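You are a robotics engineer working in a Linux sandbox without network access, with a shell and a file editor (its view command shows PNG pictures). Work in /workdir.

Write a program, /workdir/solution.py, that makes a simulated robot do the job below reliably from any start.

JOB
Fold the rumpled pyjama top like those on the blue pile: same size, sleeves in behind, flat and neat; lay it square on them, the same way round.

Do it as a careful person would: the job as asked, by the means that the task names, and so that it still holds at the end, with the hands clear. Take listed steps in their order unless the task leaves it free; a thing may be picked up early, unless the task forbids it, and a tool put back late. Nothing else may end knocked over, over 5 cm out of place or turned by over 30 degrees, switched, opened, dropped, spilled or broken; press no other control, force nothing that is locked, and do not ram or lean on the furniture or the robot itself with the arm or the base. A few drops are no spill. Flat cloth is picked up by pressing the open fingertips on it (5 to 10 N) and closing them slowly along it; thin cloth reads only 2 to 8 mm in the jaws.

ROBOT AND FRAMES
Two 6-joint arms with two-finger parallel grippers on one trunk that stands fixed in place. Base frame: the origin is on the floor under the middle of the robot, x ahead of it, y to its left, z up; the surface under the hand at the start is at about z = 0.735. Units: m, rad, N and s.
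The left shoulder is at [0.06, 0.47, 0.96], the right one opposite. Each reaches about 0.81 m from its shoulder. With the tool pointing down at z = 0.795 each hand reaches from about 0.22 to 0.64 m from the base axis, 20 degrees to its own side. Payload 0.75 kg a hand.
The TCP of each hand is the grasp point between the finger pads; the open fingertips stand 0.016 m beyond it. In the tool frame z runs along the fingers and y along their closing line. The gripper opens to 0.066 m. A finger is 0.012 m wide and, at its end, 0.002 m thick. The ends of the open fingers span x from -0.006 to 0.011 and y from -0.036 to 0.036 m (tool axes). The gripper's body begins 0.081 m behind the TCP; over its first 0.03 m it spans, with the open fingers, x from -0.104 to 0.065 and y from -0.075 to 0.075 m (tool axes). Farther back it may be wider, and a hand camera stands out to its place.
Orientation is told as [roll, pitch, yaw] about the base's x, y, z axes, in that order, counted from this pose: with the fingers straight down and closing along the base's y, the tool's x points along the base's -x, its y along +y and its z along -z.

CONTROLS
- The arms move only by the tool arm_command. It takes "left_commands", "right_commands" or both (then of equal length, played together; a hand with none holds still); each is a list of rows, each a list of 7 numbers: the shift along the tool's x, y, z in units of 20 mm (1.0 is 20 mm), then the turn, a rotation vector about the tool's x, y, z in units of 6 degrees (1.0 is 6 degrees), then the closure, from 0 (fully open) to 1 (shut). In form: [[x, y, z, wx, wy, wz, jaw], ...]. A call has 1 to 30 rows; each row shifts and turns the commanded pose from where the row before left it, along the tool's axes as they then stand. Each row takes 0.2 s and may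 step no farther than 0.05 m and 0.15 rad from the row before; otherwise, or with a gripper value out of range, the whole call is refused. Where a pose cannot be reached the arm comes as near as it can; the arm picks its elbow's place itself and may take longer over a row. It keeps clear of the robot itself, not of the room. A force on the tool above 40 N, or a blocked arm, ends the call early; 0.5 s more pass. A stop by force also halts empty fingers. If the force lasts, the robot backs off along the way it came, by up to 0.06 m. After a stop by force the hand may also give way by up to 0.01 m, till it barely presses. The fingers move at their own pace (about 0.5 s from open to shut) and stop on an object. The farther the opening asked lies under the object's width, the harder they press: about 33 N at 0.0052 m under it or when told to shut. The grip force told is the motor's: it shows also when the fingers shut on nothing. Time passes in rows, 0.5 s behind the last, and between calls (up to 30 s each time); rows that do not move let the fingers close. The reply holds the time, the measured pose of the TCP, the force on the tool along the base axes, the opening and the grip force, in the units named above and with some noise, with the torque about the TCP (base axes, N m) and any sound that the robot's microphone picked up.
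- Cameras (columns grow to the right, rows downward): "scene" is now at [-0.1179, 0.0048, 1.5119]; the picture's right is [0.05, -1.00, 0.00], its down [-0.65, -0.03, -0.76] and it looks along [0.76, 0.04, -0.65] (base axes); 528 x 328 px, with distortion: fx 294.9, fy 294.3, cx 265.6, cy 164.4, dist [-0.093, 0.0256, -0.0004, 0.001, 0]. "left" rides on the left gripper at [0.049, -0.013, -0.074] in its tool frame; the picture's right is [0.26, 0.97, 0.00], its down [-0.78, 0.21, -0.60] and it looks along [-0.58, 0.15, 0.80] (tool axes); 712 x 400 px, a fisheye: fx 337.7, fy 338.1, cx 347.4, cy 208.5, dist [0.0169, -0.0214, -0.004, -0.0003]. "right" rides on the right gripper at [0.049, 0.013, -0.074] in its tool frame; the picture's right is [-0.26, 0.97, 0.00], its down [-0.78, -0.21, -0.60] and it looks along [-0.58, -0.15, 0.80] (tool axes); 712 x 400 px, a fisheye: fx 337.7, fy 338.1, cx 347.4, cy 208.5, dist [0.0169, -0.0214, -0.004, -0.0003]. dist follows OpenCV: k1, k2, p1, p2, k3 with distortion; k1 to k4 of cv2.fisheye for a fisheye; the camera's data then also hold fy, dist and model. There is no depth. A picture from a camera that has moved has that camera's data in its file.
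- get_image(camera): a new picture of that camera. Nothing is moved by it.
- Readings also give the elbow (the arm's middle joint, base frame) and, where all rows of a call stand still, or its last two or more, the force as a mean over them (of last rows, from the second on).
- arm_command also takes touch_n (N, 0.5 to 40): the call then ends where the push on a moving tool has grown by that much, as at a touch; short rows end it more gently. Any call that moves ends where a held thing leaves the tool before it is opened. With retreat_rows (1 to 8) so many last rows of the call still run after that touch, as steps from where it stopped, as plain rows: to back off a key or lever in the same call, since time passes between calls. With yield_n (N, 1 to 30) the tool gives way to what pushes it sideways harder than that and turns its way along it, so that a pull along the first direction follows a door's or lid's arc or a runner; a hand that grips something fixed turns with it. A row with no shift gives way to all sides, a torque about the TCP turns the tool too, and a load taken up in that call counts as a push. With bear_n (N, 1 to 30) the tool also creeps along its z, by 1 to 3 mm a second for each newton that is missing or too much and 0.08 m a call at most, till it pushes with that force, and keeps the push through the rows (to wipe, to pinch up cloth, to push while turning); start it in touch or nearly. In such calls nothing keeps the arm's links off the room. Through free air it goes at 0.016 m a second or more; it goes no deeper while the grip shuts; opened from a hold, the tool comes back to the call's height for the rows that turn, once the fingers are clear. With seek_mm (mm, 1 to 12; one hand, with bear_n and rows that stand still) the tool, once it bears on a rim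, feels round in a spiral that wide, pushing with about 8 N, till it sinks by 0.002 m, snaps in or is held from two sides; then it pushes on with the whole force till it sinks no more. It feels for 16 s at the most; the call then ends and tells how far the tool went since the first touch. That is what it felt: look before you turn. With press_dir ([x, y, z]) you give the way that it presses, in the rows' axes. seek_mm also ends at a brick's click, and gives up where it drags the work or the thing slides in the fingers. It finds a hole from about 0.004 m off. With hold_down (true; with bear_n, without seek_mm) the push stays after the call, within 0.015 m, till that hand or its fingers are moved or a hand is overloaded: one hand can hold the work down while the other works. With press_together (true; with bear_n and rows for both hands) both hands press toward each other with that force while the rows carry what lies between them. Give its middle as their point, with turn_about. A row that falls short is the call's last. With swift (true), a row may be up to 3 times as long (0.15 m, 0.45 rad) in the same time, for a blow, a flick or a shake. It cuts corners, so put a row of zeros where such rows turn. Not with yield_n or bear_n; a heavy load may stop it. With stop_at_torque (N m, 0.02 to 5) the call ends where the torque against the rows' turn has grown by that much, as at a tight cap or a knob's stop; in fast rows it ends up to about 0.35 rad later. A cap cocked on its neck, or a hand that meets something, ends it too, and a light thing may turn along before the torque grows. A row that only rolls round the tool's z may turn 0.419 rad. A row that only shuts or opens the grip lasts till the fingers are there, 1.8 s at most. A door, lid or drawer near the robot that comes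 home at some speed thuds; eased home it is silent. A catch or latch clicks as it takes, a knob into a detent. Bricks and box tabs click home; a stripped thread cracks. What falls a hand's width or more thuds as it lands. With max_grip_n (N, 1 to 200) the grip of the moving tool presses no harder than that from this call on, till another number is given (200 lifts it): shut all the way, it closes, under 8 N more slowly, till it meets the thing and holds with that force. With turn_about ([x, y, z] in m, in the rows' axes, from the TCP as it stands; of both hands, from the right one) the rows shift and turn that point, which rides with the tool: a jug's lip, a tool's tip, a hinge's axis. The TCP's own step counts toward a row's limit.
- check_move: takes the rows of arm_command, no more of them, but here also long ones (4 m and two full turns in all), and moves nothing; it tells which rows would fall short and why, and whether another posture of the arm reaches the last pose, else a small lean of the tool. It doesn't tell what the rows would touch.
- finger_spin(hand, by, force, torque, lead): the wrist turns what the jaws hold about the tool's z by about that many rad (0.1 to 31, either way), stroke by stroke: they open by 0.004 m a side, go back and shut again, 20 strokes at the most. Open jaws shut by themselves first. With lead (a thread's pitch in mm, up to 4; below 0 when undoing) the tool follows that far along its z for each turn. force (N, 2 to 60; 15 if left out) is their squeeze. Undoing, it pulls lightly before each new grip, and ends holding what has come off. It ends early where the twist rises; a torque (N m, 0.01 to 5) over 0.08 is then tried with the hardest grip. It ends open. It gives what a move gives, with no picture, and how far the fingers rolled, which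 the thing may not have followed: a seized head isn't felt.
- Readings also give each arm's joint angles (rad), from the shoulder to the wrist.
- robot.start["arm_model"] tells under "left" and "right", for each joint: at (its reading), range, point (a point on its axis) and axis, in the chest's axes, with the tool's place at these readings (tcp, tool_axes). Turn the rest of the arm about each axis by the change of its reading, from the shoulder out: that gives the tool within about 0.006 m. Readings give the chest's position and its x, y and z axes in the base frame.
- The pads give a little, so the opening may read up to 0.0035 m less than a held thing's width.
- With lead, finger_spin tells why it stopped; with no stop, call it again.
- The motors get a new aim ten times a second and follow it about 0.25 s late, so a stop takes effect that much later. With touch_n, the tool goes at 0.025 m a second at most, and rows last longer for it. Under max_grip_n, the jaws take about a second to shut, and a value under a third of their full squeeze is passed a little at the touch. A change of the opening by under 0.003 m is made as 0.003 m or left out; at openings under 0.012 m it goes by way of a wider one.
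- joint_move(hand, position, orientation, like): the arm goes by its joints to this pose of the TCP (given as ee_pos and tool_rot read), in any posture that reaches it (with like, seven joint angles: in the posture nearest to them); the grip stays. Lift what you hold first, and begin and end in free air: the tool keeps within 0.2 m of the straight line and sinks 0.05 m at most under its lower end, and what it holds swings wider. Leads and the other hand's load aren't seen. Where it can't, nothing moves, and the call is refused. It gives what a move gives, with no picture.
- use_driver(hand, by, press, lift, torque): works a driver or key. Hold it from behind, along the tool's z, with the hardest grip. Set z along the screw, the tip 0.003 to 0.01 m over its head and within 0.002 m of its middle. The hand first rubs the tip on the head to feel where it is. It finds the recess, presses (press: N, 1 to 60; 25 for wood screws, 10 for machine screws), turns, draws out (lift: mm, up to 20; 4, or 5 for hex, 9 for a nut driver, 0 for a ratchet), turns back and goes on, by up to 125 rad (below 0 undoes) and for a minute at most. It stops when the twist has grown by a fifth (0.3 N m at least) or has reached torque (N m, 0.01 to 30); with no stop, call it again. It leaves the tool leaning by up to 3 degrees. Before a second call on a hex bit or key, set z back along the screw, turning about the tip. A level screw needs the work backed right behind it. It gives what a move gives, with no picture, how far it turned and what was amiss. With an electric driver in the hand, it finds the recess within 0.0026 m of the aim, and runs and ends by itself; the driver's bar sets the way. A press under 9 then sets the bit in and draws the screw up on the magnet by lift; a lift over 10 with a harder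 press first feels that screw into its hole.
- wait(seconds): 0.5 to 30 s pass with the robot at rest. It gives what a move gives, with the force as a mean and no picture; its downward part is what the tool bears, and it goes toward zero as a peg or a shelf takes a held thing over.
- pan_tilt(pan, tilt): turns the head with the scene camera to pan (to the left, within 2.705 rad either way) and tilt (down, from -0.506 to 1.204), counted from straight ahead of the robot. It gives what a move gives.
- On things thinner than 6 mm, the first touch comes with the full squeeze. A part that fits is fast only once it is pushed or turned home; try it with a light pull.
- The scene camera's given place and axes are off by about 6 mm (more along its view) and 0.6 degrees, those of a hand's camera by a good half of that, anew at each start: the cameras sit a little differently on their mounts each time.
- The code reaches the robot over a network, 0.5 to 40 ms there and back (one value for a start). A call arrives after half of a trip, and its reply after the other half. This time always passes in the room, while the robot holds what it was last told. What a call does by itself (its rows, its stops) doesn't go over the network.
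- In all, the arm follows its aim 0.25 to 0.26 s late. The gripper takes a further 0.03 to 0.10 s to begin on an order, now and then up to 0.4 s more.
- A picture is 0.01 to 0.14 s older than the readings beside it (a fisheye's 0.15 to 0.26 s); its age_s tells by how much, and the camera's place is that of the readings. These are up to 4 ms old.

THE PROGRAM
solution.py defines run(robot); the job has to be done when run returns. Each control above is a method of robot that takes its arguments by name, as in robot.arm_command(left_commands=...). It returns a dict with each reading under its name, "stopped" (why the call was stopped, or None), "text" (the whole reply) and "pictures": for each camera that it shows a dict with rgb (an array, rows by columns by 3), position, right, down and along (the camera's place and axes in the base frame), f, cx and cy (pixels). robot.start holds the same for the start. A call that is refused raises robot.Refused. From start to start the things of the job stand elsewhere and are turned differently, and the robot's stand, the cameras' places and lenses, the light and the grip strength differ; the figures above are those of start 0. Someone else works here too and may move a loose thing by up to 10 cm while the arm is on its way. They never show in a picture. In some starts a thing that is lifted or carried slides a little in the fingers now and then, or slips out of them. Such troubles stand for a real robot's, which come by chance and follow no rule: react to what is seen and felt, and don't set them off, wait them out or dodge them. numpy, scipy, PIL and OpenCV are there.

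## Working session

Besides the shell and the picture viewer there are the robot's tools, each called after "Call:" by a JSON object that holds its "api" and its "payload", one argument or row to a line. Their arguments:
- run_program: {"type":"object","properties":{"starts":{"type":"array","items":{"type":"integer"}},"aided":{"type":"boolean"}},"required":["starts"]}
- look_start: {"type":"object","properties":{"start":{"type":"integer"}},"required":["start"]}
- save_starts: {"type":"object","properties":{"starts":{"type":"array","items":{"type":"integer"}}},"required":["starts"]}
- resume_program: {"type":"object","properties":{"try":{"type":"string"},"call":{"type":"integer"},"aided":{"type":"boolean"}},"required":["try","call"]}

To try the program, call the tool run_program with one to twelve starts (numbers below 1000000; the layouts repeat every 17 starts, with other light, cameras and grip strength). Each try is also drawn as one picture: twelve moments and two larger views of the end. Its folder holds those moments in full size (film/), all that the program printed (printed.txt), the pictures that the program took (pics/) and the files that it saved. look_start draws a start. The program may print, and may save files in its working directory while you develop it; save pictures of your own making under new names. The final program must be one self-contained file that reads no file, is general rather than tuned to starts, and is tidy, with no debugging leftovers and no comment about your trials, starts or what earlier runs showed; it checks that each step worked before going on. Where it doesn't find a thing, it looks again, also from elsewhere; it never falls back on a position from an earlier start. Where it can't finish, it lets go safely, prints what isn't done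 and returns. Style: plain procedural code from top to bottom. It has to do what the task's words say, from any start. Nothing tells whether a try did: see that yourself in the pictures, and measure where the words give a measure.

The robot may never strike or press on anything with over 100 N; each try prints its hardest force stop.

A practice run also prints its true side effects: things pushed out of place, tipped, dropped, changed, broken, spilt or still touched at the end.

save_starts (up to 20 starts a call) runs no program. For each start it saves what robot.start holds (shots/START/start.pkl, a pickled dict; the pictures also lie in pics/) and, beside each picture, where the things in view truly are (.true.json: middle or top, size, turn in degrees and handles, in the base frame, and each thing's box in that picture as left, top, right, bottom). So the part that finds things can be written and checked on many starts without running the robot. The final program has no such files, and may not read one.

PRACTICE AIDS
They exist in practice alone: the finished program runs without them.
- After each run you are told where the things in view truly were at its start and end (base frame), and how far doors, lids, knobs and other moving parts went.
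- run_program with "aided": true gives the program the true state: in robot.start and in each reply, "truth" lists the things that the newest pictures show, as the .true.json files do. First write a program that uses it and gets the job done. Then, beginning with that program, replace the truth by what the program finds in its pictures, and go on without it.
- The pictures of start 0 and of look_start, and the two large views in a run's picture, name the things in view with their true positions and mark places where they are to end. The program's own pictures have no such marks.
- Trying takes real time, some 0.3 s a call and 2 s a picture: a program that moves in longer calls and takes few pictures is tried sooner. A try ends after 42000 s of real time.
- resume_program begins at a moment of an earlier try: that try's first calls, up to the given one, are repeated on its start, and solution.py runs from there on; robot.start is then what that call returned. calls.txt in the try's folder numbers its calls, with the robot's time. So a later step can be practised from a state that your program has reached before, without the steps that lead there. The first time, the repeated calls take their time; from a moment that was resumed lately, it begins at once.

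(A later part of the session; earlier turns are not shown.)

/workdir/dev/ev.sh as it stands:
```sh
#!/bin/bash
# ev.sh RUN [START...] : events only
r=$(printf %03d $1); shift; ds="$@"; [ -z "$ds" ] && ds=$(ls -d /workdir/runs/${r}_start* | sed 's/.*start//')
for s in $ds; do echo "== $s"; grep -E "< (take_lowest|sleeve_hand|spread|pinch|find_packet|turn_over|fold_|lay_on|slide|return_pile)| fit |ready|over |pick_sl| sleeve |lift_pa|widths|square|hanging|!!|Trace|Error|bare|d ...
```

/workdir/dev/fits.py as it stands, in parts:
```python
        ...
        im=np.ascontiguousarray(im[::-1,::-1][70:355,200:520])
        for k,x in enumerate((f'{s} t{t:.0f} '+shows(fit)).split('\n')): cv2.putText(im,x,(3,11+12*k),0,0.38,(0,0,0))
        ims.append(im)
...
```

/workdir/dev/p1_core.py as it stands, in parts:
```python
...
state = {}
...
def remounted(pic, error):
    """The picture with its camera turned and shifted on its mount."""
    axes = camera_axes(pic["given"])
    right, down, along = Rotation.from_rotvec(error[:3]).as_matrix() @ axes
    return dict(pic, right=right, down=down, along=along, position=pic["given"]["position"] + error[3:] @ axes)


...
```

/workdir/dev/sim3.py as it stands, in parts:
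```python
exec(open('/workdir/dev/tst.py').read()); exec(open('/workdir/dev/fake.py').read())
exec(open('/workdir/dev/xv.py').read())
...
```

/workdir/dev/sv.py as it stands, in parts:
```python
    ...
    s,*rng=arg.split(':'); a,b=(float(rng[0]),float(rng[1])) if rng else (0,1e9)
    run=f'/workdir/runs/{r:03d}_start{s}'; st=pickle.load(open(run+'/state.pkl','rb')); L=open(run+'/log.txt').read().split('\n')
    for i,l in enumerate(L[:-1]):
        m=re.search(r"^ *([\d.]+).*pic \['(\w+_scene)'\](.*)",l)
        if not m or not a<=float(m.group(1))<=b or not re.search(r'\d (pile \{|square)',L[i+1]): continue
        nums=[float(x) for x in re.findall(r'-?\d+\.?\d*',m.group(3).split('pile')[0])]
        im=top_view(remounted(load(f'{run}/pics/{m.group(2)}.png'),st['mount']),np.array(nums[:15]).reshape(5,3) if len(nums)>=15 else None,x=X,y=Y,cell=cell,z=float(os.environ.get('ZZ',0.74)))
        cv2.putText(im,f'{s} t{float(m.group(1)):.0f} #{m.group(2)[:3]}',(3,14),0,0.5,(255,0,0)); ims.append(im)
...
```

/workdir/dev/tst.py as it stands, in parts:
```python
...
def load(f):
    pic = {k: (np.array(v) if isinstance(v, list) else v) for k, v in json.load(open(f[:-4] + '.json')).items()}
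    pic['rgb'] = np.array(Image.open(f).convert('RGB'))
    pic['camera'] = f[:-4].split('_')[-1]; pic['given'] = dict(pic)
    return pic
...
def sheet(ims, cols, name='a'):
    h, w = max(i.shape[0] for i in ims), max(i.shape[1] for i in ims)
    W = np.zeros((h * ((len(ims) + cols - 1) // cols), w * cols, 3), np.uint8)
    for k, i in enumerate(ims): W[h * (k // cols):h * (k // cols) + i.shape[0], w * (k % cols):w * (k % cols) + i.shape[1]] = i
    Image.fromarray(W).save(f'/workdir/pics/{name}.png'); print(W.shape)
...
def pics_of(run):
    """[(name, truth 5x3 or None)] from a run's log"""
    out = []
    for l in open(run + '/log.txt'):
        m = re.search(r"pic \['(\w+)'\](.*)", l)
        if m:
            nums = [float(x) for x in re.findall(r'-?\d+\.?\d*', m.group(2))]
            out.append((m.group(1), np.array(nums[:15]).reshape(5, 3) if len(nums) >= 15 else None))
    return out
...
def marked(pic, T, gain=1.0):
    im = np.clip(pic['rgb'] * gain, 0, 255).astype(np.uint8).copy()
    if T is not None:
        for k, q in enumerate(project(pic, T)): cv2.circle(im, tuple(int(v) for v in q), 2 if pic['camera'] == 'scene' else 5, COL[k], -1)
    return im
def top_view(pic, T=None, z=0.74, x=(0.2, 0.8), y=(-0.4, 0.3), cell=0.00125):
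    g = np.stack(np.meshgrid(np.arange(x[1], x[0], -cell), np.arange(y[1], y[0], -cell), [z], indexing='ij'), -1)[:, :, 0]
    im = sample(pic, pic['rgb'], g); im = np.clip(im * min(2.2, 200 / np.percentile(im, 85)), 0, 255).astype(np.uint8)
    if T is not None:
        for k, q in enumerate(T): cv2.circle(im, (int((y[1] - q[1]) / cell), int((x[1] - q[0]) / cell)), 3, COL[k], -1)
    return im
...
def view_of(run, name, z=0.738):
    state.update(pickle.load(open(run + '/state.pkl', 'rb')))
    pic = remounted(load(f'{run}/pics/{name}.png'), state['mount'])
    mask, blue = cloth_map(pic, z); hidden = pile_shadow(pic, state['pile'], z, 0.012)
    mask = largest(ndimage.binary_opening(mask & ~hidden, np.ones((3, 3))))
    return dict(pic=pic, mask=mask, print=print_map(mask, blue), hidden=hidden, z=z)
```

```bash
cd /workdir/dev; W=130 ./ev.sh 38 | sed -E 's/([0-9]\.[0-9]{3})[0-9]+/\1/g; s/\|([0-9]* fit)/\n  \1/g'; python3 fits.py 38 19 24
```

```text
== 18
24 tl=0.288|39 tl=0.434|42 hanging 0.471 [0.46 -0.197] 316.062
  56 fit 0.57 [0.486 -0.301] -75 [1.017 1.011] hem-1:0.0 hem1:0.2 sid-1:0.0 sle-1:0.6
  80 fit 0.76 [0.356 -0.287] -99 [1.013 0.991] hem1:0.9 sid-1:0.6
  104 fit 0.89 [0.351 -0.264] -93 [0.991 0.991] nec1:0.9 sho-1:0.8
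  126 fit 0.82 [0.385 -0.26 ] -91 [0.988 0.992] hem1:0.8 nec-1:0.8 nec1:0.7|126 widths [0.172 0.17 0.168 0.158 0.15 ]|139 drawn [-0.004 0.158] {'left': array([0.446, -0.04 ]), 'right': array([0.34 , -0.048])}|149 find_packet={centre:[0.39 0.001], angle:-1.703, size:[0.212 0.171], fill:0.977}|154 bare 3 1255|163 find_packet={centre:[0.433 -0.146], angle:3.122, size:[0.218 0.172], fill:0.978}|167 bare 39 1230|176 find_packet={centre:[0.433 -0.145], angle:3.122, size:[0.218 0.172], fill:0.980}|188 bare 0 1151|190 lift_packet=|197 over -0.000 [[0, 0, 0, 0, 0, 0, 0], [0, 0, 0, 0, 0, 0, 0], [0, 0, 0, 0, 0, 0, 0], [0, 1, 0, 0, 0, 0, 0]]|205 square [0.001 0.019] 0.0 [[12, -1, 2, 3, 0, -6, -6], [6, 5, 4, 2, 1, -1, -2], [-2, -2, -2, -1, -1, -2, -1], [1, 1, 2, -1, -2, |214 bare 0 1055|223 return_pile=T|
== 19
24 tl=0.259|39 tl=0.436|42 hanging 0.5 [0.497 -0.183] 317.064
  54 fit 0.61 [0.485 -0.284] -71 [1.019 1.004] hem-1:0.0 hem1:0.3 sid-1:0.0 sle-1:0.9
  79 fit 0.73 [0.364 -0.282] -97 [1.011 0.99 ] hem1:0.9 sid-1:0.5
  101 fit 0.86 [0.375 -0.256] -89 [1.017 0.986] hem-1:0.9 hem1:0.9 sid1:0.9 sle1:0.7
  123 fit 0.78 [0.398 -0.255] -90 [1.018 0.995] hem1:0.9|123 widths [0.194 0.19 0.182 0.188 0.168]
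  146 fit 0.64 [0.343 -0.263] -91 [1.016 0.999] hem-1:0.9 nec-1:0.6 sho-1:0.5 sle1:0.4
  169 fit 0.61 [0.356 -0.257] -93 [1.012 0.991] hem1:0.4 nec1:0.6 sho-1:0.8 sid1:0.9 sle1:0.0
  169 fit 0.36 [0.314 -0.256] 258 [0.995 0.988] hem-1:0.8 hem1:0.9 nec-1:0.3 sho-1:0.0 sid-1:0.0 sid1:0.9 sle-1:0.0 sle1:0.4|169 sleeve 1 [0.55 -0.16] [-7.06 -97.06] [0.015 0.119]|180 pick_sleeve=T|206 tl=0.426|208 hanging 0.462 [0.448 -0.25 ] 271.386
  220 fit 0.32 [0.424 -0.313] -96 [0.982 1.004] hem-1:0.5 nec-1:0.0 nec1:0.0 sho-1:0.0 sho1:0.0 sid-1:0.9 sle-1:0.0 sle1:0.0
  220 fit 0.57 [0.205 -0.022] 173 [1.019 0.953] hem1:0.9 nec-1:0.0 nec1:0.0 sho-1:0.0 sho1:0.0 sle-1:0.3 sle1:0.6|220 sleeve 1 [0.584 -0.204] [-35.84 -125.84] [0.07 0.097]|232 pick_sleeve=T|251 tl=0.428|254 hanging 0.377 [0.162 0.117] 133.826
  266 fit 0.23 [0.525 -0.105] -34 [0.997 0.975] hem-1:0.0 hem1:0.0 nec-1:0.9 nec1:0.4 sho1:0.0 sid-1:0.0 sid1:0.4 sle-1:0.8 sle1:0.0
  266 fit 0.30 [0.233 0.178] 117 [1. 0.999] hem-1:0.8 nec-1:0.0 nec1:0.0 sho-1:0.0 sho1:0.0 sid1:0.2 sle-1:0.0 sle1:0.0|266 sleeve 1 [0.536 -0.11 ] [-19.268 -109.268] [0.04 0.113]|277 pick_sleeve=T|295 tl=0.458|297 hanging 0.353 [0.521 -0.103] 330.469
  309 fit 0.31 [0.47 -0.182] -54 [1.015 0.953] hem-1:0.0 hem1:0.0 nec1:0.7 sid-1:0.0 sid1:0.0 sle-1:0.3 sle1:0.8
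  333 fit 0.29 [0.381 -0.362] -87 [0.984 1.05 ] hem-1:0.8 hem1:0.0 nec-1:0.0 nec1:0.0 sho-1:0.0 sho1:0.0 sid-1:0.7 sid1:0.2 sle1:0.4|333 return_pile=T|
== 21
26 tl=0.195|40 tl=0.392|43 hanging 0.438 [0.396 0.205] 93.765
  54 fit 0.46 [0.409 -0.302] -104 [0.981 0.973] hem-1:0.5 nec-1:0.0 nec1:0.0 sho-1:0.1 sho1:0.0 sle-1:0.1 sle1:0.0
  54 fit 0.47 [0.403 -0.329] 256 [0.981 1.04 ] hem-1:0.5 nec-1:0.0 nec1:0.0 sho-1:0.5 sho1:0.0 sle-1:0.1 sle1:0.0|54 sleeve 1 [0.578 -0.25 ] [-38.654 -128.654] [0.075 0.094]|67 pick_sleeve=T|84 tl=0.501|87 hanging 0.297 [0.182 0.139] 133.461
  99 fit 0.30 [0.327 -0.202] -98 [1.005 0.995] hem-1:0.0 hem1:0.8 nec-1:0.0 nec1:0.7 sho-1:0.0 sid-1:0.0 sid1:0.8 sle-1:0.0 sle1:0.8
  122 fit 0.40 [0.398 -0.259] -88 [0.986 0.994] hem-1:0.0 hem1:0.6 nec-1:0.4 nec1:0.6 sho-1:0.0 sho1:0.3 sid1:0.4 sle1:0.0
  122 fit 0.48 [0.465 0.164] 68 [1.008 0.995] hem-1:0.9 hem1:0.1 sho1:0.3 sid1:0.0 sle-1:0.8 sle1:0.0|122 pick_sleeve=F|171 tl=0.252|192 tl=0.403|195 hanging 0.424 [0.507 0.058] 35.924
  206 fit 0.25 [0.508 -0.225] -66 [0.999 0.979] hem-1:0.0 hem1:0.2 nec-1:0.1 nec1:0.7 sho-1:0.0 sho1:0.5 sid-1:0.2 sid1:0.7 sle-1:0.
  206 fit 0.52 [0.557 0.053] 28 [0.999 0.947] hem-1:0.5 hem1:0.0 sid-1:0.9 sid1:0.0 sle-1:0.5 sle1:0.9|206 sleeve 1 [0.588 -0.218] [-42.722 -132.722] [0.081 0.088]|219 pick_sleeve=T|240 tl=0.490|243 hanging 0.410 [0.474 -0.248] 275.646
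  254 fit 0.37 [0.47 -0.255] -92 [0.982 0.999] hem-1:0.6 hem1:0.9 nec-1:0.0 nec1:0.0 sho-1:0.2 sho1:0.0 sid-1:0.9 sle-1:0.0 sle1:0.0
  254 fit 0.50 [0.209 0.011] 179 [1.019 1.003] hem1:0.8 nec-1:0.0 nec1:0.0 sho-1:0.0 sho1:0.0 sid-1:0.9 sid1:0.9 sle-1:0.2 sle1:0.5|254 sleeve 1 [0.626 -0.092] [-17.355 -124.544] [0.306 0.445]|266 pick_sleeve=T|307 tl=0.409|310 hanging 0.301 [0.144 0.105] 134.657
  321 fit 0.21 [0.495 -0.078] -35 [0.989 0.955] hem-1:0.0 hem1:0.0 nec-1:0.9 nec1:0.0 sho1:0.5 sid-1:0.0 sid1:0.4 sle-1:0.7 sle1:0.0
  321 fit 0.30 [0.435 0.15 ] 51 [0.999 0.977] hem-1:0.0 hem1:0.0 nec1:0.7 sho1:0.0 sid-1:0.5 sid1:0.0 sle-1:0.8 sle1:0.0|321 sleeve -1 [0.56 -0.08] [-30.422 59.578] [0.142 0.241]|332 pick_sleeve=T|346 tl=0.487|349 hanging 0.297 [0.495 -0.142] 315.123
  362 fit 0.62 [0.497 -0.218] -73 [0.991 0.993] hem-1:0.0 hem1:0.3 sid-1:0.2 sid1:0.9 sle-1:0.8
  385 fit 0.63 [0.407 -0.226] -87 [1.016 1.009] hem-1:0.9 hem1:0.4 sho-1:0.8 sid1:0.3 sle1:0.9
  410 fit 0.54 [0.394 -0.226] -96 [1.004 1.001] sho1:0.8 sid-1:0.2 sle1:0.0|410 return_pile=T|
== 22
27 tl=0.247|41 tl=0.427|44 hanging 0.509 [0.489 -0.179] 320.431
  57 fit 0.28 [0.434 -0.301] -90 [1.016 0.956] hem-1:0.0 hem1:0.1 nec1:0.3 sho1:0.0 sid-1:0.0 sid1:0.9 sle-1:0.4 sle1:0.0
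  57 fit 0.29 [0.436 -0.3 ] 271 [1.016 0.956] hem-1:0.0 hem1:0.1 nec1:0.3 sho1:0.0 sid-1:0.0 sid1:0.9 sle-1:0.4 sle1:0.0|57 sleeve 1 [0.624 -0.12 ] [6.442 -117.935] [0.215 0.406]|69 pick_sleeve=T|86 tl=0.479|88 hanging 0.363 [0.498 -0.121] 325.655
  101 fit 0.29 [0.516 -0.269] -77 [0.986 0.952] hem-1:0.0 hem1:0.1 nec-1:0.1 nec1:0.0 sho1:0.0 sid-1:0.0 sid1:0.9 sle1:0.0
  101 fit 0.28 [0.522 -0.268] 285 [0.986 0.98 ] hem-1:0.0 hem1:0.0 nec-1:0.0 nec1:0.0 sho1:0.0 sid-1:0.0 sid1:0.8 sle1:0.0|101 sleeve 1 [0.628 -0.066] [-9.354 11.891] [0.646 0.136]|112 pick_sleeve=T|125 tl=0.394|127 hanging 0.287 [0.421 0.189] 99.033
  139 fit 0.25 [0.445 -0.233] -50 [0.988 0.992] hem-1:0.0 hem1:0.0 sho-1:0.6 sho1:0.7 sid-1:0.0 sid1:0.9 sle-1:0.0 sle1:0.0
  139 fit 0.25 [0.443 -0.234] 310 [0.987 0.987] hem-1:0.0 hem1:0.0 sho-1:0.7 sho1:0.8 sid-1:0.0 sid1:0.9 sle-1:0.0 sle1:0.0|139 sleeve 1 [0.504 -0.184] [-24.283 -114.283] [0.049 0.109]|151 pick_sleeve=T|166 tl=0.416|169 hanging 0.301 [0.22 -0.231] 239.163
  181 fit 0.25 [0.5 -0.17] -40 [0.983 0.981] hem-1:0.0 hem1:0.0 nec-1:0.9 nec1:0.2 sho1:0.0 sid-1:0.0 sid1:0.7 sle-1:0.8 sle1:0.0
  181 fit 0.27 [0.516 -0.041] 20 [0.987 0.963] hem-1:0.0 hem1:0.0 nec-1:0.1 sho-1:0.0 sid-1:0.6 sid1:0.0 sle-1:0.0 sle1:0.6|181 sleeve 1 [0.356 0.144] [86.291 30.669] [0.516 0.306]|193 pick_sleeve=T|210 tl=0.473|213 hanging 0.320 [0.269 0.194] 82.233
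  225 fit 0.19 [0.379 -0.162] -54 [0.997 1.013] hem-1:0.0 hem1:0.0 nec1:0.5 sho-1:0.1 sho1:0.9 sid-1:0.0 sid1:0.2 sle-1:0.0 sle1:0.6|238 !! stopped in row 13 (right hand): the held thing left the tool; the commanded pose is now the measured one
  250 fit 0.21 [0.383 -0.118] -109 [0.997 0.991] hem-1:0.0 hem1:0.0 sho1:0.7 sid-1:0.2 sid1:0.0 sle1:0.0
  250 fit 0.19 [0.476 0.116] 27 [0.993 1.011] hem-1:0.0 hem1:0.0 nec-1:0.0 nec1:0.0 sho-1:0.8 sho1:0.0 sid-1:0.2 sid1:0.0 sle-1:0.9 |250 sleeve -1 [0.494 -0.13 ] [-49.806 40.194] [0.092 0.077]|260 pick_sleeve=T|275 tl=0.450|278 hanging 0.273 [0.107 -0.197] 229.231
  290 fit 0.19 [0.464 -0.289] -58 [0.995 1.006] hem-1:0.0 hem1:0.6 nec-1:0.0 nec1:0.0 sho-1:0.0 sho1:0.0 sid-1:0.2 sle-1:0.0 sle1:0.
  290 fit 0.30 [0.171 0.177] 122 [1. 0.969] hem-1:0.9 hem1:0.8 nec-1:0.0 nec1:0.0 sho-1:0.0 sho1:0.0 sid1:0.3 sle-1:0.0 sle1:0.0|290 sleeve 1 [0.502 -0.078] [-11.267 -101.267] [0.023 0.118]|301 pick_sleeve=T|330 tl=0.418|332 hanging 0.481 [0.484 0.117] 47.408
  344 fit 0.17 [0.539 -0.222] -58 [0.992 1.019] hem-1:0.0 hem1:0.3 nec-1:0.0 nec1:0.6 sho-1:0.0 sho1:0.5 sid-1:0.2 sid1:0.2 sle-1:0.|344 return_pile=T|
== 24
26 tl=0.244|51 tl=0.453|54 hanging 0.424 [0.484 -0.166] 317.615
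  65 fit 0.60 [0.508 -0.204] -73 [0.998 0.987] hem-1:0.0 hem1:0.3 sid-1:0.0 sid1:0.9 sle-1:0.9 sle1:0.9
  88 fit 0.57 [0.419 -0.21 ] -84 [1.008 0.993] hem-1:0.9 nec-1:0.5 nec1:0.9 sho-1:0.0 sid1:0.0 sle1:0.5
  88 fit 0.53 [0.433 -0.2 ] 272 [0.993 0.974] hem-1:0.9 hem1:0.9 nec1:0.9 sho-1:0.6 sid-1:0.1 sle-1:0.0 sle1:0.4|88 sleeve 1 [0.608 -0.13 ] [-24.197 -114.197] [0.156 0.347]|100 pick_sleeve=T|141 tl=None|149 spread=F|175 tl=0.310|189 tl=0.478|191 hanging 0.377 [0.552 0.059] 40.103
  202 fit 0.19 [0.505 -0.201] -59 [0.99 0.95] hem-1:0.0 hem1:0.0 nec-1:0.0 nec1:0.9 sho-1:0.0 sho1:0.2 sid-1:0.0 sid1:0.9 sle-1:0.3 
  202 fit 0.42 [0.526 0.066] 25 [0.984 0.962] hem-1:0.0 hem1:0.0 nec1:0.8 sid-1:0.8 sid1:0.0 sle-1:0.9 sle1:0.3|202 sleeve -1 [0.548 -0.188] [-55.17 34.83] [0.099 0.069]|213 pick_sleeve=T|226 tl=0.493|229 hanging 0.325 [0.481 -0.114] 326.718
  241 fit 0.33 [0.476 -0.159] -63 [0.984 1.034] hem-1:0.0 hem1:0.0 sid-1:0.0 sid1:0.0 sle-1:0.3 sle1:0.7
  263 fit 0.36 [0.352 -0.251] -87 [1.015 0.959] hem-1:0.0 hem1:0.0 nec-1:0.0 nec1:0.8 sho-1:0.0 sid-1:0.5 sid1:0.0|280 pinch=F|280 turn_over=F
  284 fit 0.36 [0.343 -0.249] -89 [1.014 0.96 ] hem-1:0.0 hem1:0.0 nec-1:0.3 nec1:0.5 sho-1:0.0 sho1:0.9 sid-1:0.5 sid1:0.0|300 pinch=F|300 turn_over=F
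  304 fit 0.37 [0.339 -0.247] -90 [1.014 0.949] hem-1:0.0 hem1:0.0 nec-1:0.1 nec1:0.5 sho-1:0.0 sid-1:0.5 sid1:0.1|321 pinch=F|321 turn_over=F
  324 fit 0.37 [0.323 -0.244] -93 [1.016 0.959] hem-1:0.0 hem1:0.0 nec-1:0.0 nec1:0.7 sho-1:0.0 sho1:0.8 sid-1:0.4 sid1:0.2|341 pinch=F|341 turn_over=F
  344 fit 0.36 [0.32 -0.242] -94 [1.006 0.951] hem-1:0.0 hem1:0.0 nec-1:0.0 nec1:0.7 sho-1:0.0 sho1:0.7 sid-1:0.4 sid1:0.2|347 pinch=F|347 turn_over=F
  348 fit 0.37 [0.32 -0.241] -94 [1.005 0.95 ] hem-1:0.0 hem1:0.0 nec-1:0.0 nec1:0.7 sho-1:0.0 sho1:0.7 sid-1:0.4 sid1:0.2|351 pinch=F|351 turn_over=F
  352 fit 0.36 [0.318 -0.241] -94 [1.008 0.963] hem-1:0.0 hem1:0.0 nec-1:0.0 nec1:0.7 sho-1:0.0 sho1:0.7 sid-1:0.4 sid1:0.2|355 pinch=F|355 turn_over=F
  356 fit 0.36 [0.318 -0.241] -94 [1.007 0.962] hem-1:0.0 hem1:0.0 nec-1:0.0 nec1:0.6 sho-1:0.0 sho1:0.7 sid-1:0.4 sid1:0.2|358 pinch=F|358 turn_over=F
  360 fit 0.36 [0.318 -0.241] -94 [1.007 0.961] hem-1:0.0 hem1:0.0 nec-1:0.0 nec1:0.6 sho-1:0.0 sho1:0.7 sid-1:0.4 sid1:0.2|362 pinch=F|362 turn_over=F
  364 fit 0.36 [0.318 -0.241] -94 [1.007 0.962] hem-1:0.0 hem1:0.0 nec-1:0.0 nec1:0.7 sho-1:0.0 sho1:0.7 sid-1:0.4 sid1:0.1|366 pinch=F|366 turn_over=F|367 return_pile=T|
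== 25
29 tl=0.266|46 tl=0.425|49 hanging 0.523 [0.476 -0.179] 316.614
  61 fit 0.48 [0.455 -0.251] -77 [1.018 1.048] hem-1:0.0 hem1:0.0 sid-1:0.0 sid1:0.9 sle-1:0.2
  84 fit 0.76 [0.359 -0.268] -97 [1.012 0.988] sid-1:0.6
  107 fit 0.87 [0.357 -0.258] -92 [0.997 1.009] sid1:0.9 sle1:0.7
  132 fit 0.95 [0.387 -0.254] -91 [0.981 1.01 ] hem1:0.9|132 widths [0.164 0.17 0.166 0.164 0.16 ]|142 !! right hand out of reach, approached as far as the arm can: row 9 (row 9: joint 2 at its end (1 is at the shoulder); short b|151 drawn [0.004 0.151] {'left': array([0.456, -0.037]), 'right': array([0.342, -0.044])}|161 find_packet={centre:[0.405 0.011], angle:-1.674, size:[0.229 0.174], fill:0.968}|165 bare 0 1352|175 find_packet={centre:[0.431 -0.138], angle:3.139, size:[0.235 0.172], fill:0.980}|178 bare 41 1263|187 find_packet={centre:[0.43 -0.138], angle:3.122, size:[0.235 0.173], fill:0.973}|196 !! stopped in row 10 (right hand): the force on the tool passed its limit at 54 N (the readings are from after the stop); the |213 lift_packet=None|217 find_packet={centre:[0.443 -0.134], angle:3.349, size:[0.222 0.179], fill:0.951}|226 !! stopped in row 8 (right hand): the force on the tool passed its limit at 52 N (the readings are from after the stop); the c|238 bare 0 896|240 lift_packet=|247 over -0.002 [[0, 0, 0, 0, 0, 0, 0], [0, 0, 0, 0, 0, 0, 0], [0, 2, 0, 1, 1, 0, 0], [0, 6, 2, 0, 0, 0, 0]]|255 square [0.025 0.008] 0.0 [[6, 2, 8, 12, 12, 10, 0], [-2, -1, 0, -1, -4, -4, -4], [0, 2, 0, 0, 1, 0, 0], [0, 6, 3, 1, 0, 0, 0]]|284 bare 25 1238|293 return_pile=T|320 tl=0.261|336 tl=0.388|339 hanging 0.231 [0.48 -0.066] 336.368
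  355 fit 0.19 [0.502 -0.236] -57 [1.013 0.998] hem-1:0.0 hem1:0.6 nec-1:0.0 nec1:0.0 sho-1:0.0 sho1:0.0 sid-1:0.2 sid1:0.8 sle-1:0.|355 return_pile=T|
(1710, 1600, 3)
```

View /workdir/pics/a.png

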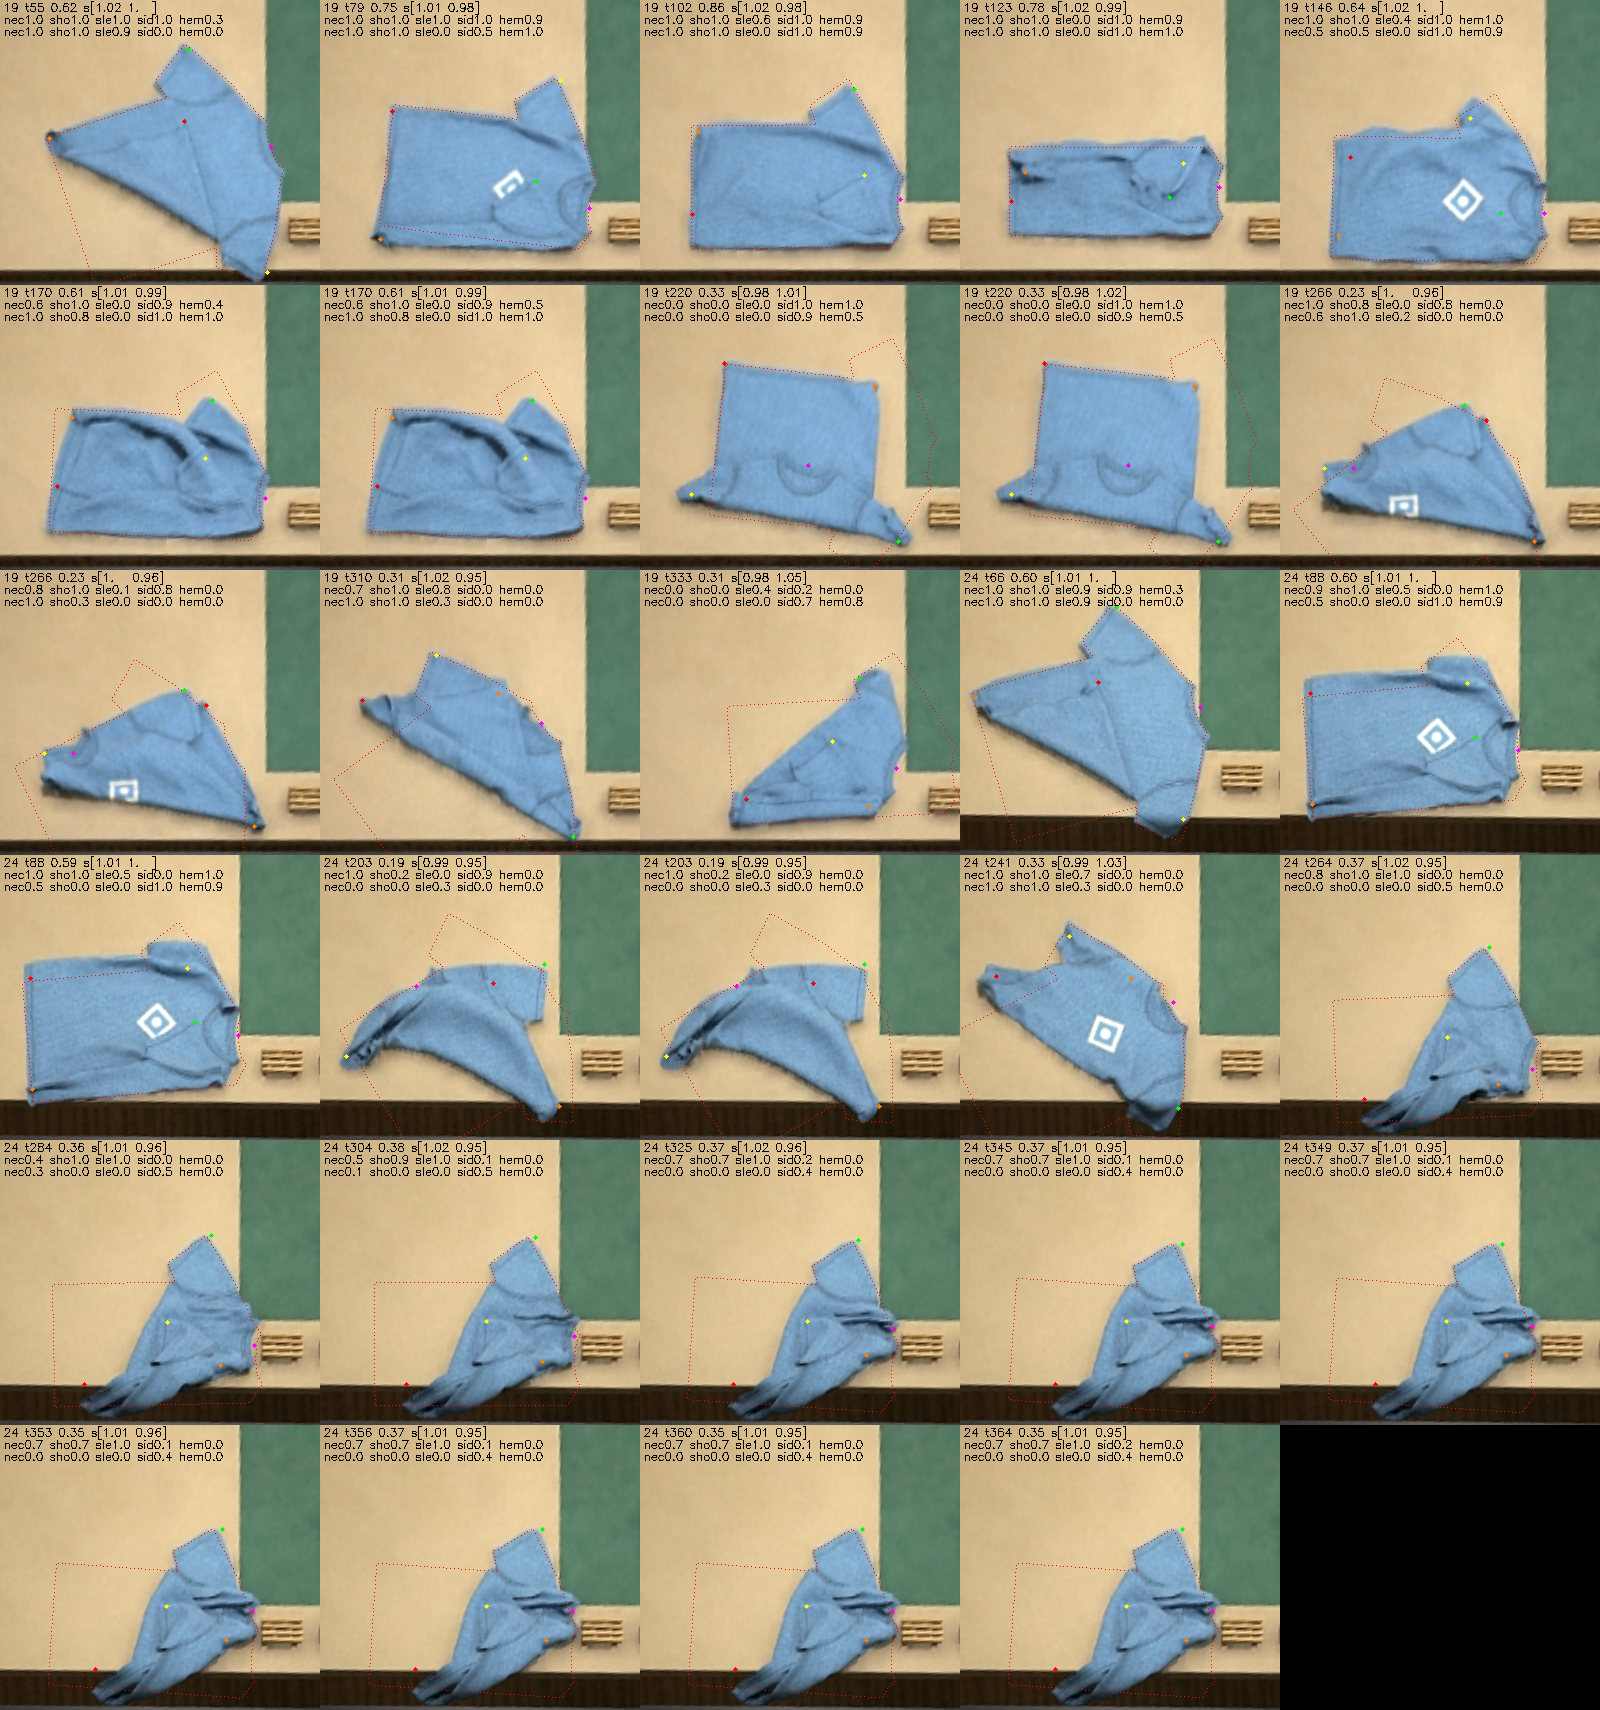

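```bash
cd /workdir/dev; cat > hl.py <<'EOF'
# hl.py RUN START... : each two-handed hang (scene crop) above the lay that followed
exec(open('/workdir/dev/tst.py').read())
ims=[]; r=int(sys.argv[1])
for arg in sys.argv[2:]:
    s,*rng=arg.split(':'); a,b=(float(rng[0]),float(rng[1])) if rng else (0,1e9)
    run=f'/workdir/runs/{r:03d}_start{s}'; st=pickle.load(open(run+'/state.pkl','rb')); L=open(run+'/log.txt').read().split('\n'); top=None
    for i,l in enumerate(L[:-1]):
        m=re.search(r"^ *([\d.]+).*pic \['(\w+_scene)'\](.*)",l)
        if not m: continue
        t=float(m.group(1)); nums=[float(x) for x in re.findall(r'-?\d+\.?\d*',m.group(3).split('pile')[0])]; T=np.array(nums[:15]).reshape(5,3) if len(nums)>=15 else None
        if ' hanging ' in L[i+1] and a<=t<=b:
            p=remounted(load(f'{run}/pics/{m.group(2)}.png'),st['mount'])
            im=marked(p,T,min(2.2,205/np.percentile(p['rgb'],85)))[115:295,150:410].copy(); top=im
            cv2.putText(top,f'{s} t{t:.0f} '+' '.join(x[:5] for x in (L[i+1].split()[3],L[i+1].split()[-1])),(3,12),0,0.42,(255,0,0))
        elif top is not None and re.search(r'\d pile \{',L[i+1]):
            im=top_view(remounted(load(f'{run}/pics/{m.group(2)}.png'),st['mount']),T,x=(0.21,0.76),y=(-0.38,0.27),cell=0.0025)
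            ims.append(np.vstack([top,im[:,:260]])); top=None
sheet(ims,int(os.environ.get('COLS',6)))
EOF
COLS=7 python3 hl.py 38 18 19 21 22 24 25
```

```text
(1600, 1820, 3)
```

View /workdir/pics/a.png

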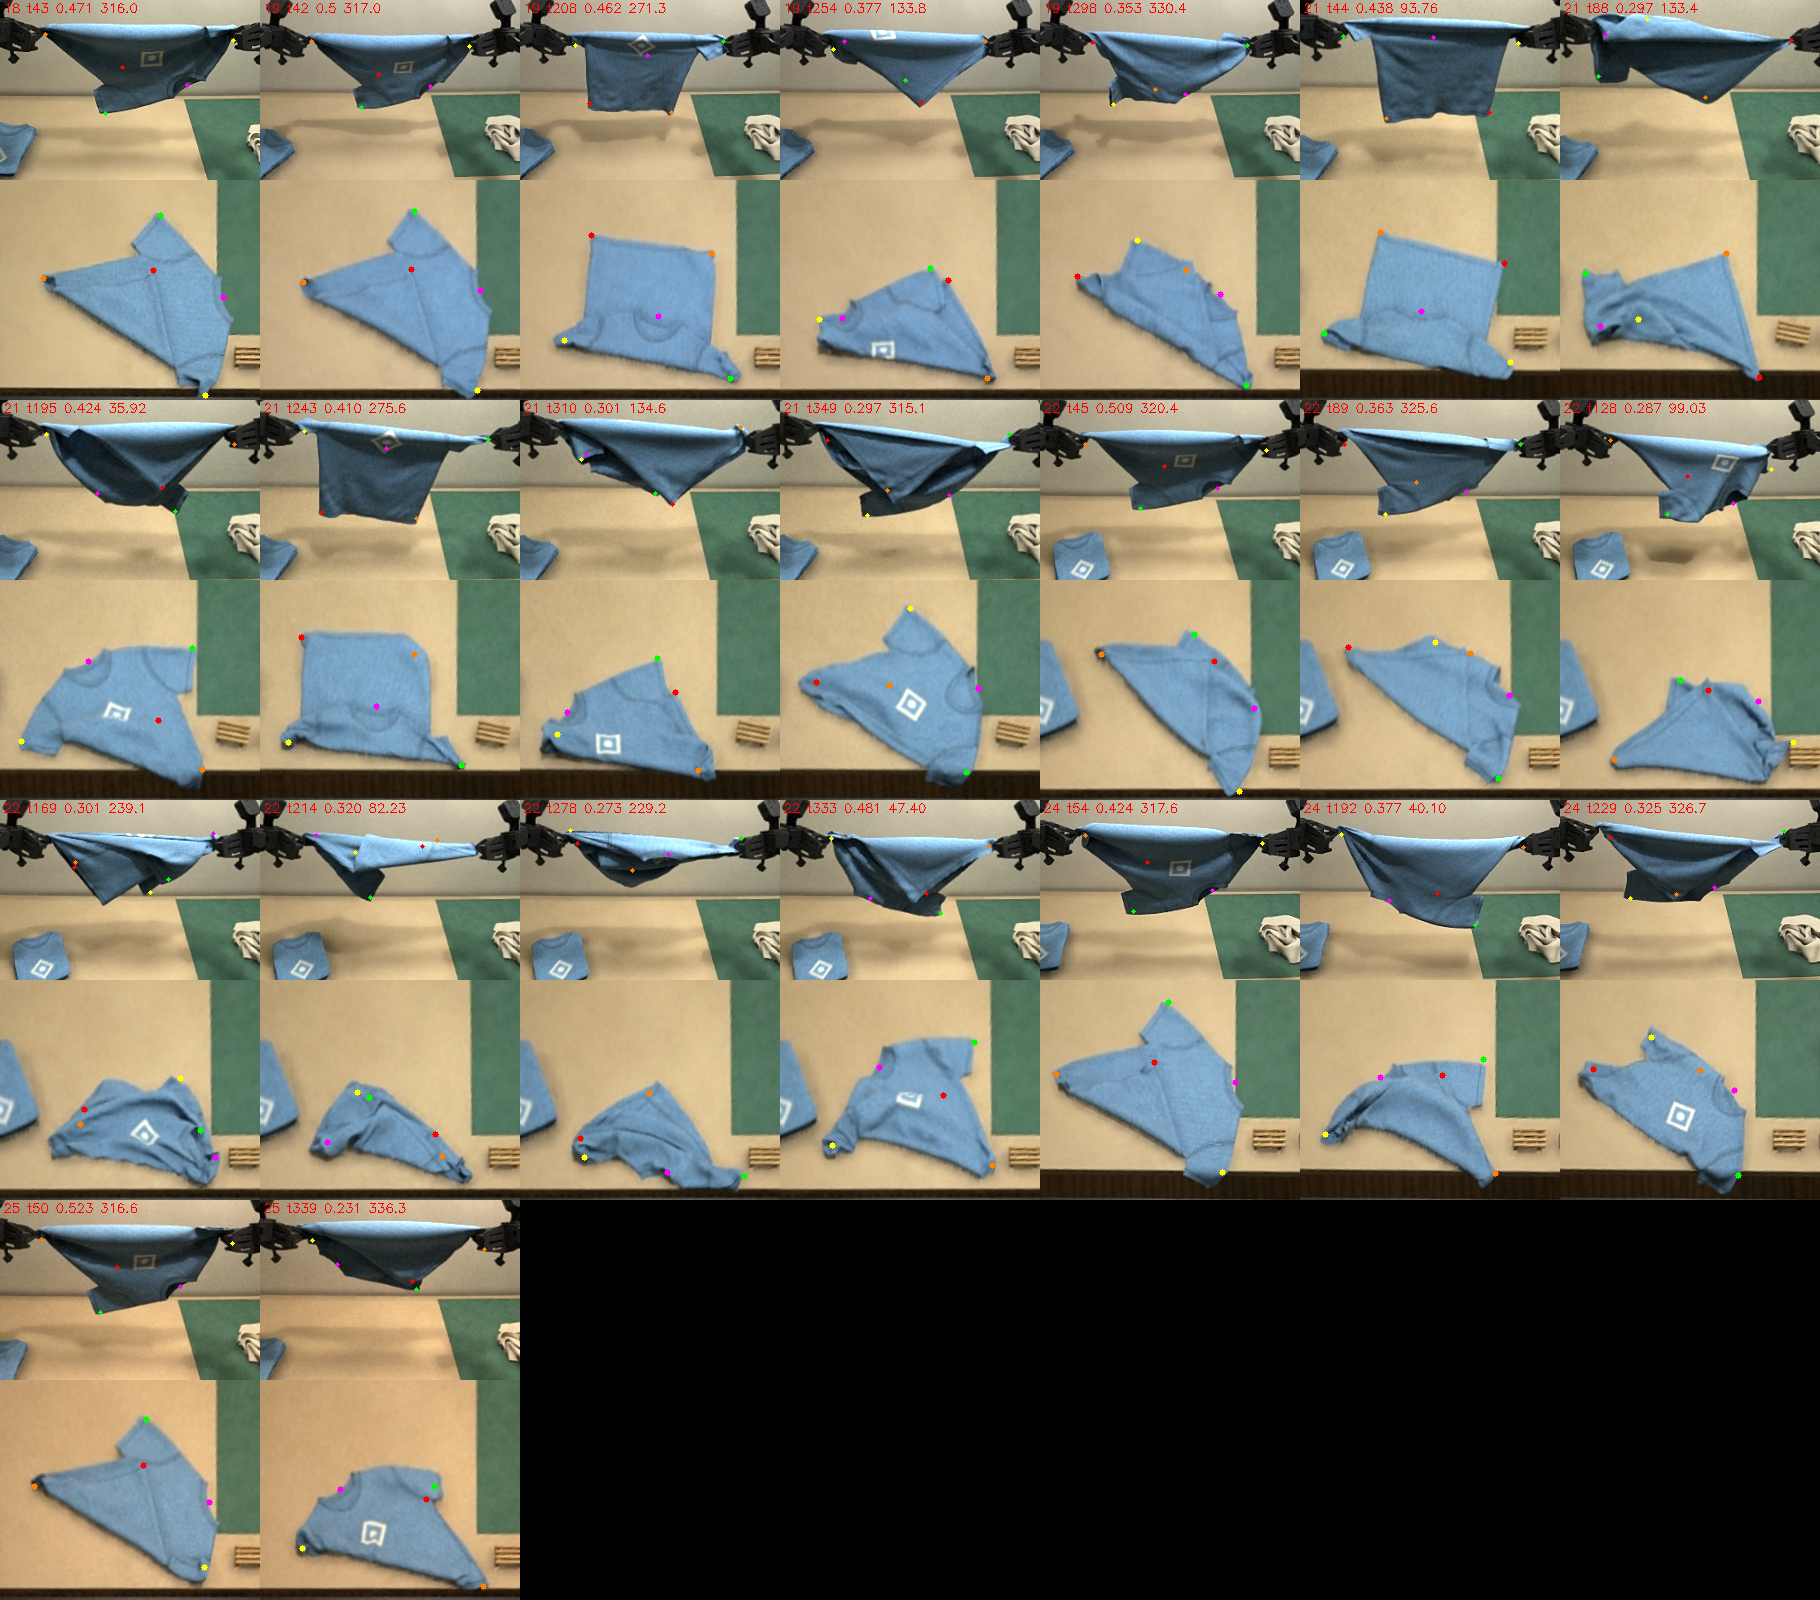

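```bash
cd /workdir/dev; cat pw.py | head -30; python3 pw.py 38 | cut -c1-200 | head -70; python3 - <<'EOF'
import json,glob
for s in range(17):
    f=glob.glob(f'/workdir/shots/{s}/**/*scene*.true.json',recursive=True)
    if not f: print(s,'none'); continue
    T=json.load(open(f[0])); T=T if isinstance(T,list) else T.get('things',T)
    print(s,[(t['name'][:7],t['centre'][:2],t.get('yaw')) for t in T if t['name'].startswith(('folded py','slatted','rumpled py'))][:4])
EOF
```

```text
# pw.py RUN... : jaw widths (mm) at and after every pinch, with the hand's pose (env K = kind filter)
exec(open('/workdir/dev/tst.py').read())
CAM={'left':np.array([[0.26,0.97,0],[-0.78,0.21,-0.6],[-0.58,0.15,0.8]]),'right':np.array([[-0.26,0.97,0],[-0.78,-0.21,-0.6],[-0.58,-0.15,0.8]])}
for r in sys.argv[1:]:
  for run in sorted(glob.glob(f'/workdir/runs/{int(r):03d}_start*')):
    L=open(run+'/log.txt').read().split('\n'); last={}; ang=0; var=''
    for i,l in enumerate(L):
        m=re.search(r"pic \['(\d+_(left|right))'\]",l)
        if m: last[m.group(2)]=m.group(1)
        m=re.search(r" fit \S+ \[.*?\] (-?\d+)",l)
        if m: ang=int(m.group(1))
        m=re.search(r" variant (.*)",l)
        if m: var=m.group(1)
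        if '< pinch' in l:
            kind=next((re.search(r'< (\w+)',x).group(1) for x in L[i+1:] if re.search(r'< (turn_over|fold_side|fold_hem_over|lay_on_pile)',x)),'?')
            if os.environ.get('K','') not in kind or 'False' in l[-7:]: continue
            W=[]
            for x in [x for x in L[i-1:i+14] if re.search(r'#\d+ \d+ ',x)]:
                w=re.findall(r' w(-?[\d.]+)',x)
                if len(w)<2 or float(w[0])>15: break
                W.append(w)
            if not W: continue
            s=f"{run[-11:].split('/')[-1].replace('_start','/'):7}{float(l.split()[0]):4.0f} {kind[:9]:9} {var}"
            for k,h in enumerate(HANDS):
                p=load(f'{run}/pics/{last[h]}.png'); R=Rotation.from_matrix(camera_axes(p).T@CAM[h]).as_matrix(); P=[float(v) for v in re.search(h[0]+r'\[([^\]]*)\] e',L[i-1]).group(1).split()]
                rad=arm_heading(h,P); d=lambda a: int(np.degrees(wrap(2*a)/2))
                s+=f" | r{np.linalg.norm(P[:2]-SHOULDER[h][:2]):.2f} cl-rad{d(heading(R[:,1])-rad):4} miss{d(heading(R[:,1])-np.radians(ang+90)):4} pitch{int(np.degrees(np.arccos(-R[2,2]))):3} w {W[0][k]} {W[-1][k]}"
            print(s)
038/18   65 turn_over  | r0.56 cl-rad -73 miss  55 pitch  0 w 6.0 2.3 | r0.55 cl-rad -12 miss   0 pitch  0 w 6.9 3.2
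038/18   90 turn_over  | r0.58 cl-rad  32 miss   0 pitch  5 w 5.6 4.6 | r0.44 cl-rad -38 miss   0 pitch  1 w 6.2 4.2
038/18  114 fold_side  | r0.57 cl-rad  34 miss   0 pitch  0 w 5.6 2.9 | r0.60 cl-rad -48 miss -15 pitch  6 w 4.6 4.2
038/18  136 fold_hem_  | r0.50 cl-rad -48 miss -89 pitch  4 w 5.9 5.2 | r0.68 cl-rad  77 miss -34 pitch 30 w 4.6 4.3
038/18  187 lay_on_pi  | r0.63 cl-rad  58 miss   0 pitch 13 w 8.5 7.4 | r0.41 cl-rad -40 miss   0 pitch 12 w 9.1 8.1
038/19   64 turn_over  | r0.54 cl-rad -69 miss  54 pitch  0 w 3.1 3.1 | r0.57 cl-rad  -9 miss   0 pitch  0 w 5.4 5.1
038/19   88 turn_over  | r0.58 cl-rad  33 miss   0 pitch  1 w 5.1 4.1 | r0.47 cl-rad -35 miss   0 pitch  0 w 5.4 5.1
038/19  111 fold_side  | r0.57 cl-rad  37 miss   0 pitch  0 w 3.7 3.7 | r0.63 cl-rad -53 miss -22 pitch 15 w 3.4 2.4
038/19  132 turn_over  | r0.54 cl-rad  40 miss   0 pitch  0 w 4.1 3.7 | r0.49 cl-rad -33 miss   0 pitch  1 w 6.8 4.4
038/19  156 turn_over  | r0.52 cl-rad  41 miss   0 pitch  1 w 4.8 2.4 | r0.45 cl-rad -35 miss   0 pitch  0 w 4.1 4.1
038/19  319 turn_over  | r0.54 cl-rad -68 miss  41 pitch  0 w 3.7 4.4 | r0.60 cl-rad -21 miss -17 pitch 19 w 8.2 7.1
038/21  109 turn_over  | r0.50 cl-rad  28 miss   0 pitch  0 w 5.0 4.7 | r0.48 cl-rad -49 miss   0 pitch  0 w 5.0 2.9
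038/21  372 turn_over  | r0.52 cl-rad -64 miss  67 pitch  0 w 4.0 3.2 | r0.61 cl-rad -32 miss -17 pitch 15 w 4.0 3.6
038/21  396 turn_over  | r0.61 cl-rad  75 miss  40 pitch  7 w 3.2 2.9 | r0.53 cl-rad -32 miss   0 pitch  0 w 4.0 4.0
038/22  235 turn_over  | r0.45 cl-rad -12 miss  80 pitch  1 w 3.8 3.5 | r0.54 cl-rad -10 miss   0 pitch  0 w 5.4 65.9
038/24   75 turn_over  | r0.53 cl-rad -77 miss  57 pitch  1 w 3.6 3.5 | r0.64 cl-rad -33 miss -18 pitch 26 w 3.5 2.1
038/24  250 turn_over  | r0.53 cl-rad -58 miss  64 pitch  0 w 3.7 3.8 | r0.62 cl-rad -30 miss -17 pitch 28 w 6.5 5.3
038/25   70 turn_over  | r0.54 cl-rad -68 miss  64 pitch  0 w 4.2 3.5 | r0.56 cl-rad -18 miss   0 pitch  1 w 4.5 3.8
038/25   93 turn_over  | r0.57 cl-rad  33 miss   0 pitch  0 w 4.5 4.5 | r0.46 cl-rad -37 miss   0 pitch  0 w 3.8 3.8
038/25  116 fold_side  | r0.55 cl-rad  34 miss   0 pitch  0 w 4.8 4.5 | r0.61 cl-rad -48 miss -14 pitch 13 w 2.6 2.2
038/25  148 fold_hem_  | r0.49 cl-rad -51 miss -89 pitch  5 w 6.7 4.8 | r0.70 cl-rad  70 miss -41 pitch 36 w 3.8 2.9
0 [('rumpled', [0.494, 0.036], None), ('folded ', [0.391, 0.321], -93.0), ('folded ', [0.401, 0.321], -95.0), ('slatted', [0.32, -0.355], 0.0)]
1 [('rumpled', [0.464, 0.088], None), ('slatted', [0.32, -0.355], 0.0), ('folded ', [0.54, 0.405], -94.0), ('folded ', [0.55, 0.404], -97.0)]
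2 [('rumpled', [0.485, 0.059], None), ('slatted', [0.32, -0.355], 0.0), ('folded ', [0.451, 0.435], -120.0), ('folded ', [0.459, 0.438], -123.0)]
3 [('rumpled', [0.435, 0.043], None), ('slatted', [0.32, -0.355], 0.0), ('folded ', [0.432, 0.344], -86.0), ('folded ', [0.444, 0.35], -89.0)]
4 [('rumpled', [0.501, 0.026], None), ('slatted', [0.37, -0.305], 0.0), ('folded ', [0.461, 0.381], -104.0), ('folded ', [0.471, 0.38], -107.0)]
5 [('rumpled', [0.477, 0.055], None), ('folded ', [0.475, 0.272], -67.0), ('folded ', [0.482, 0.28], -70.0), ('slatted', [0.32, -0.355], 0.0)]
6 [('rumpled', [0.449, 0.0], None), ('slatted', [0.32, -0.355], 0.0), ('folded ', [0.535, 0.391], -96.0), ('folded ', [0.545, 0.388], -99.0)]
7 [('rumpled', [0.516, 0.121], None), ('slatted', [0.37, -0.305], 0.0)]
8 [('rumpled', [0.477, 0.047], None), ('slatted', [0.32, -0.355], 0.0), ('folded ', [0.456, 0.407], -90.0), ('folded ', [0.466, 0.41], -92.0)]
9 [('rumpled', [0.492, -0.029], None), ('slatted', [0.32, -0.355], 0.0), ('folded ', [0.516, 0.431], -103.0), ('folded ', [0.525, 0.43], -105.0)]
10 [('rumpled', [0.475, -0.005], None), ('folded ', [0.478, 0.344], -59.0), ('folded ', [0.484, 0.349], -61.0), ('slatted', [0.32, -0.355], 0.0)]
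11 [('rumpled', [0.442, -0.031], None), ('folded ', [0.459, 0.335], -96.0), ('folded ', [0.469, 0.333], -98.0), ('slatted', [0.32, -0.355], 0.0)]
12 [('rumpled', [0.452, -0.024], None), ('folded ', [0.488, 0.314], -116.0), ('folded ', [0.497, 0.318], -119.0), ('slatted', [0.32, -0.355], 0.0)]
13 [('rumpled', [0.511, -0.015], None), ('slatted', [0.32, -0.355], 0.0), ('folded ', [0.583, 0.31], -58.0), ('folded ', [0.588, 0.315], -60.0)]
14 [('rumpled', [0.478, -0.007], None), ('slatted', [0.32, -0.355], 0.0), ('folded ', [0.562, 0.396], -83.0), ('folded ', [0.574, 0.405], -86.0)]
15 [('rumpled', [0.45, -0.022], None), ('folded ', [0.577, 0.291], -109.0), ('folded ', [0.586, 0.294], -112.0), ('slatted', [0.32, -0.355], 0.0)]
16 [('rumpled', [0.453, 0.066], None), ('folded ', [0.537, 0.362], -104.0), ('folded ', [0.547, 0.362], -106.0), ('slatted', [0.32, -0.355], 0.0)]
```

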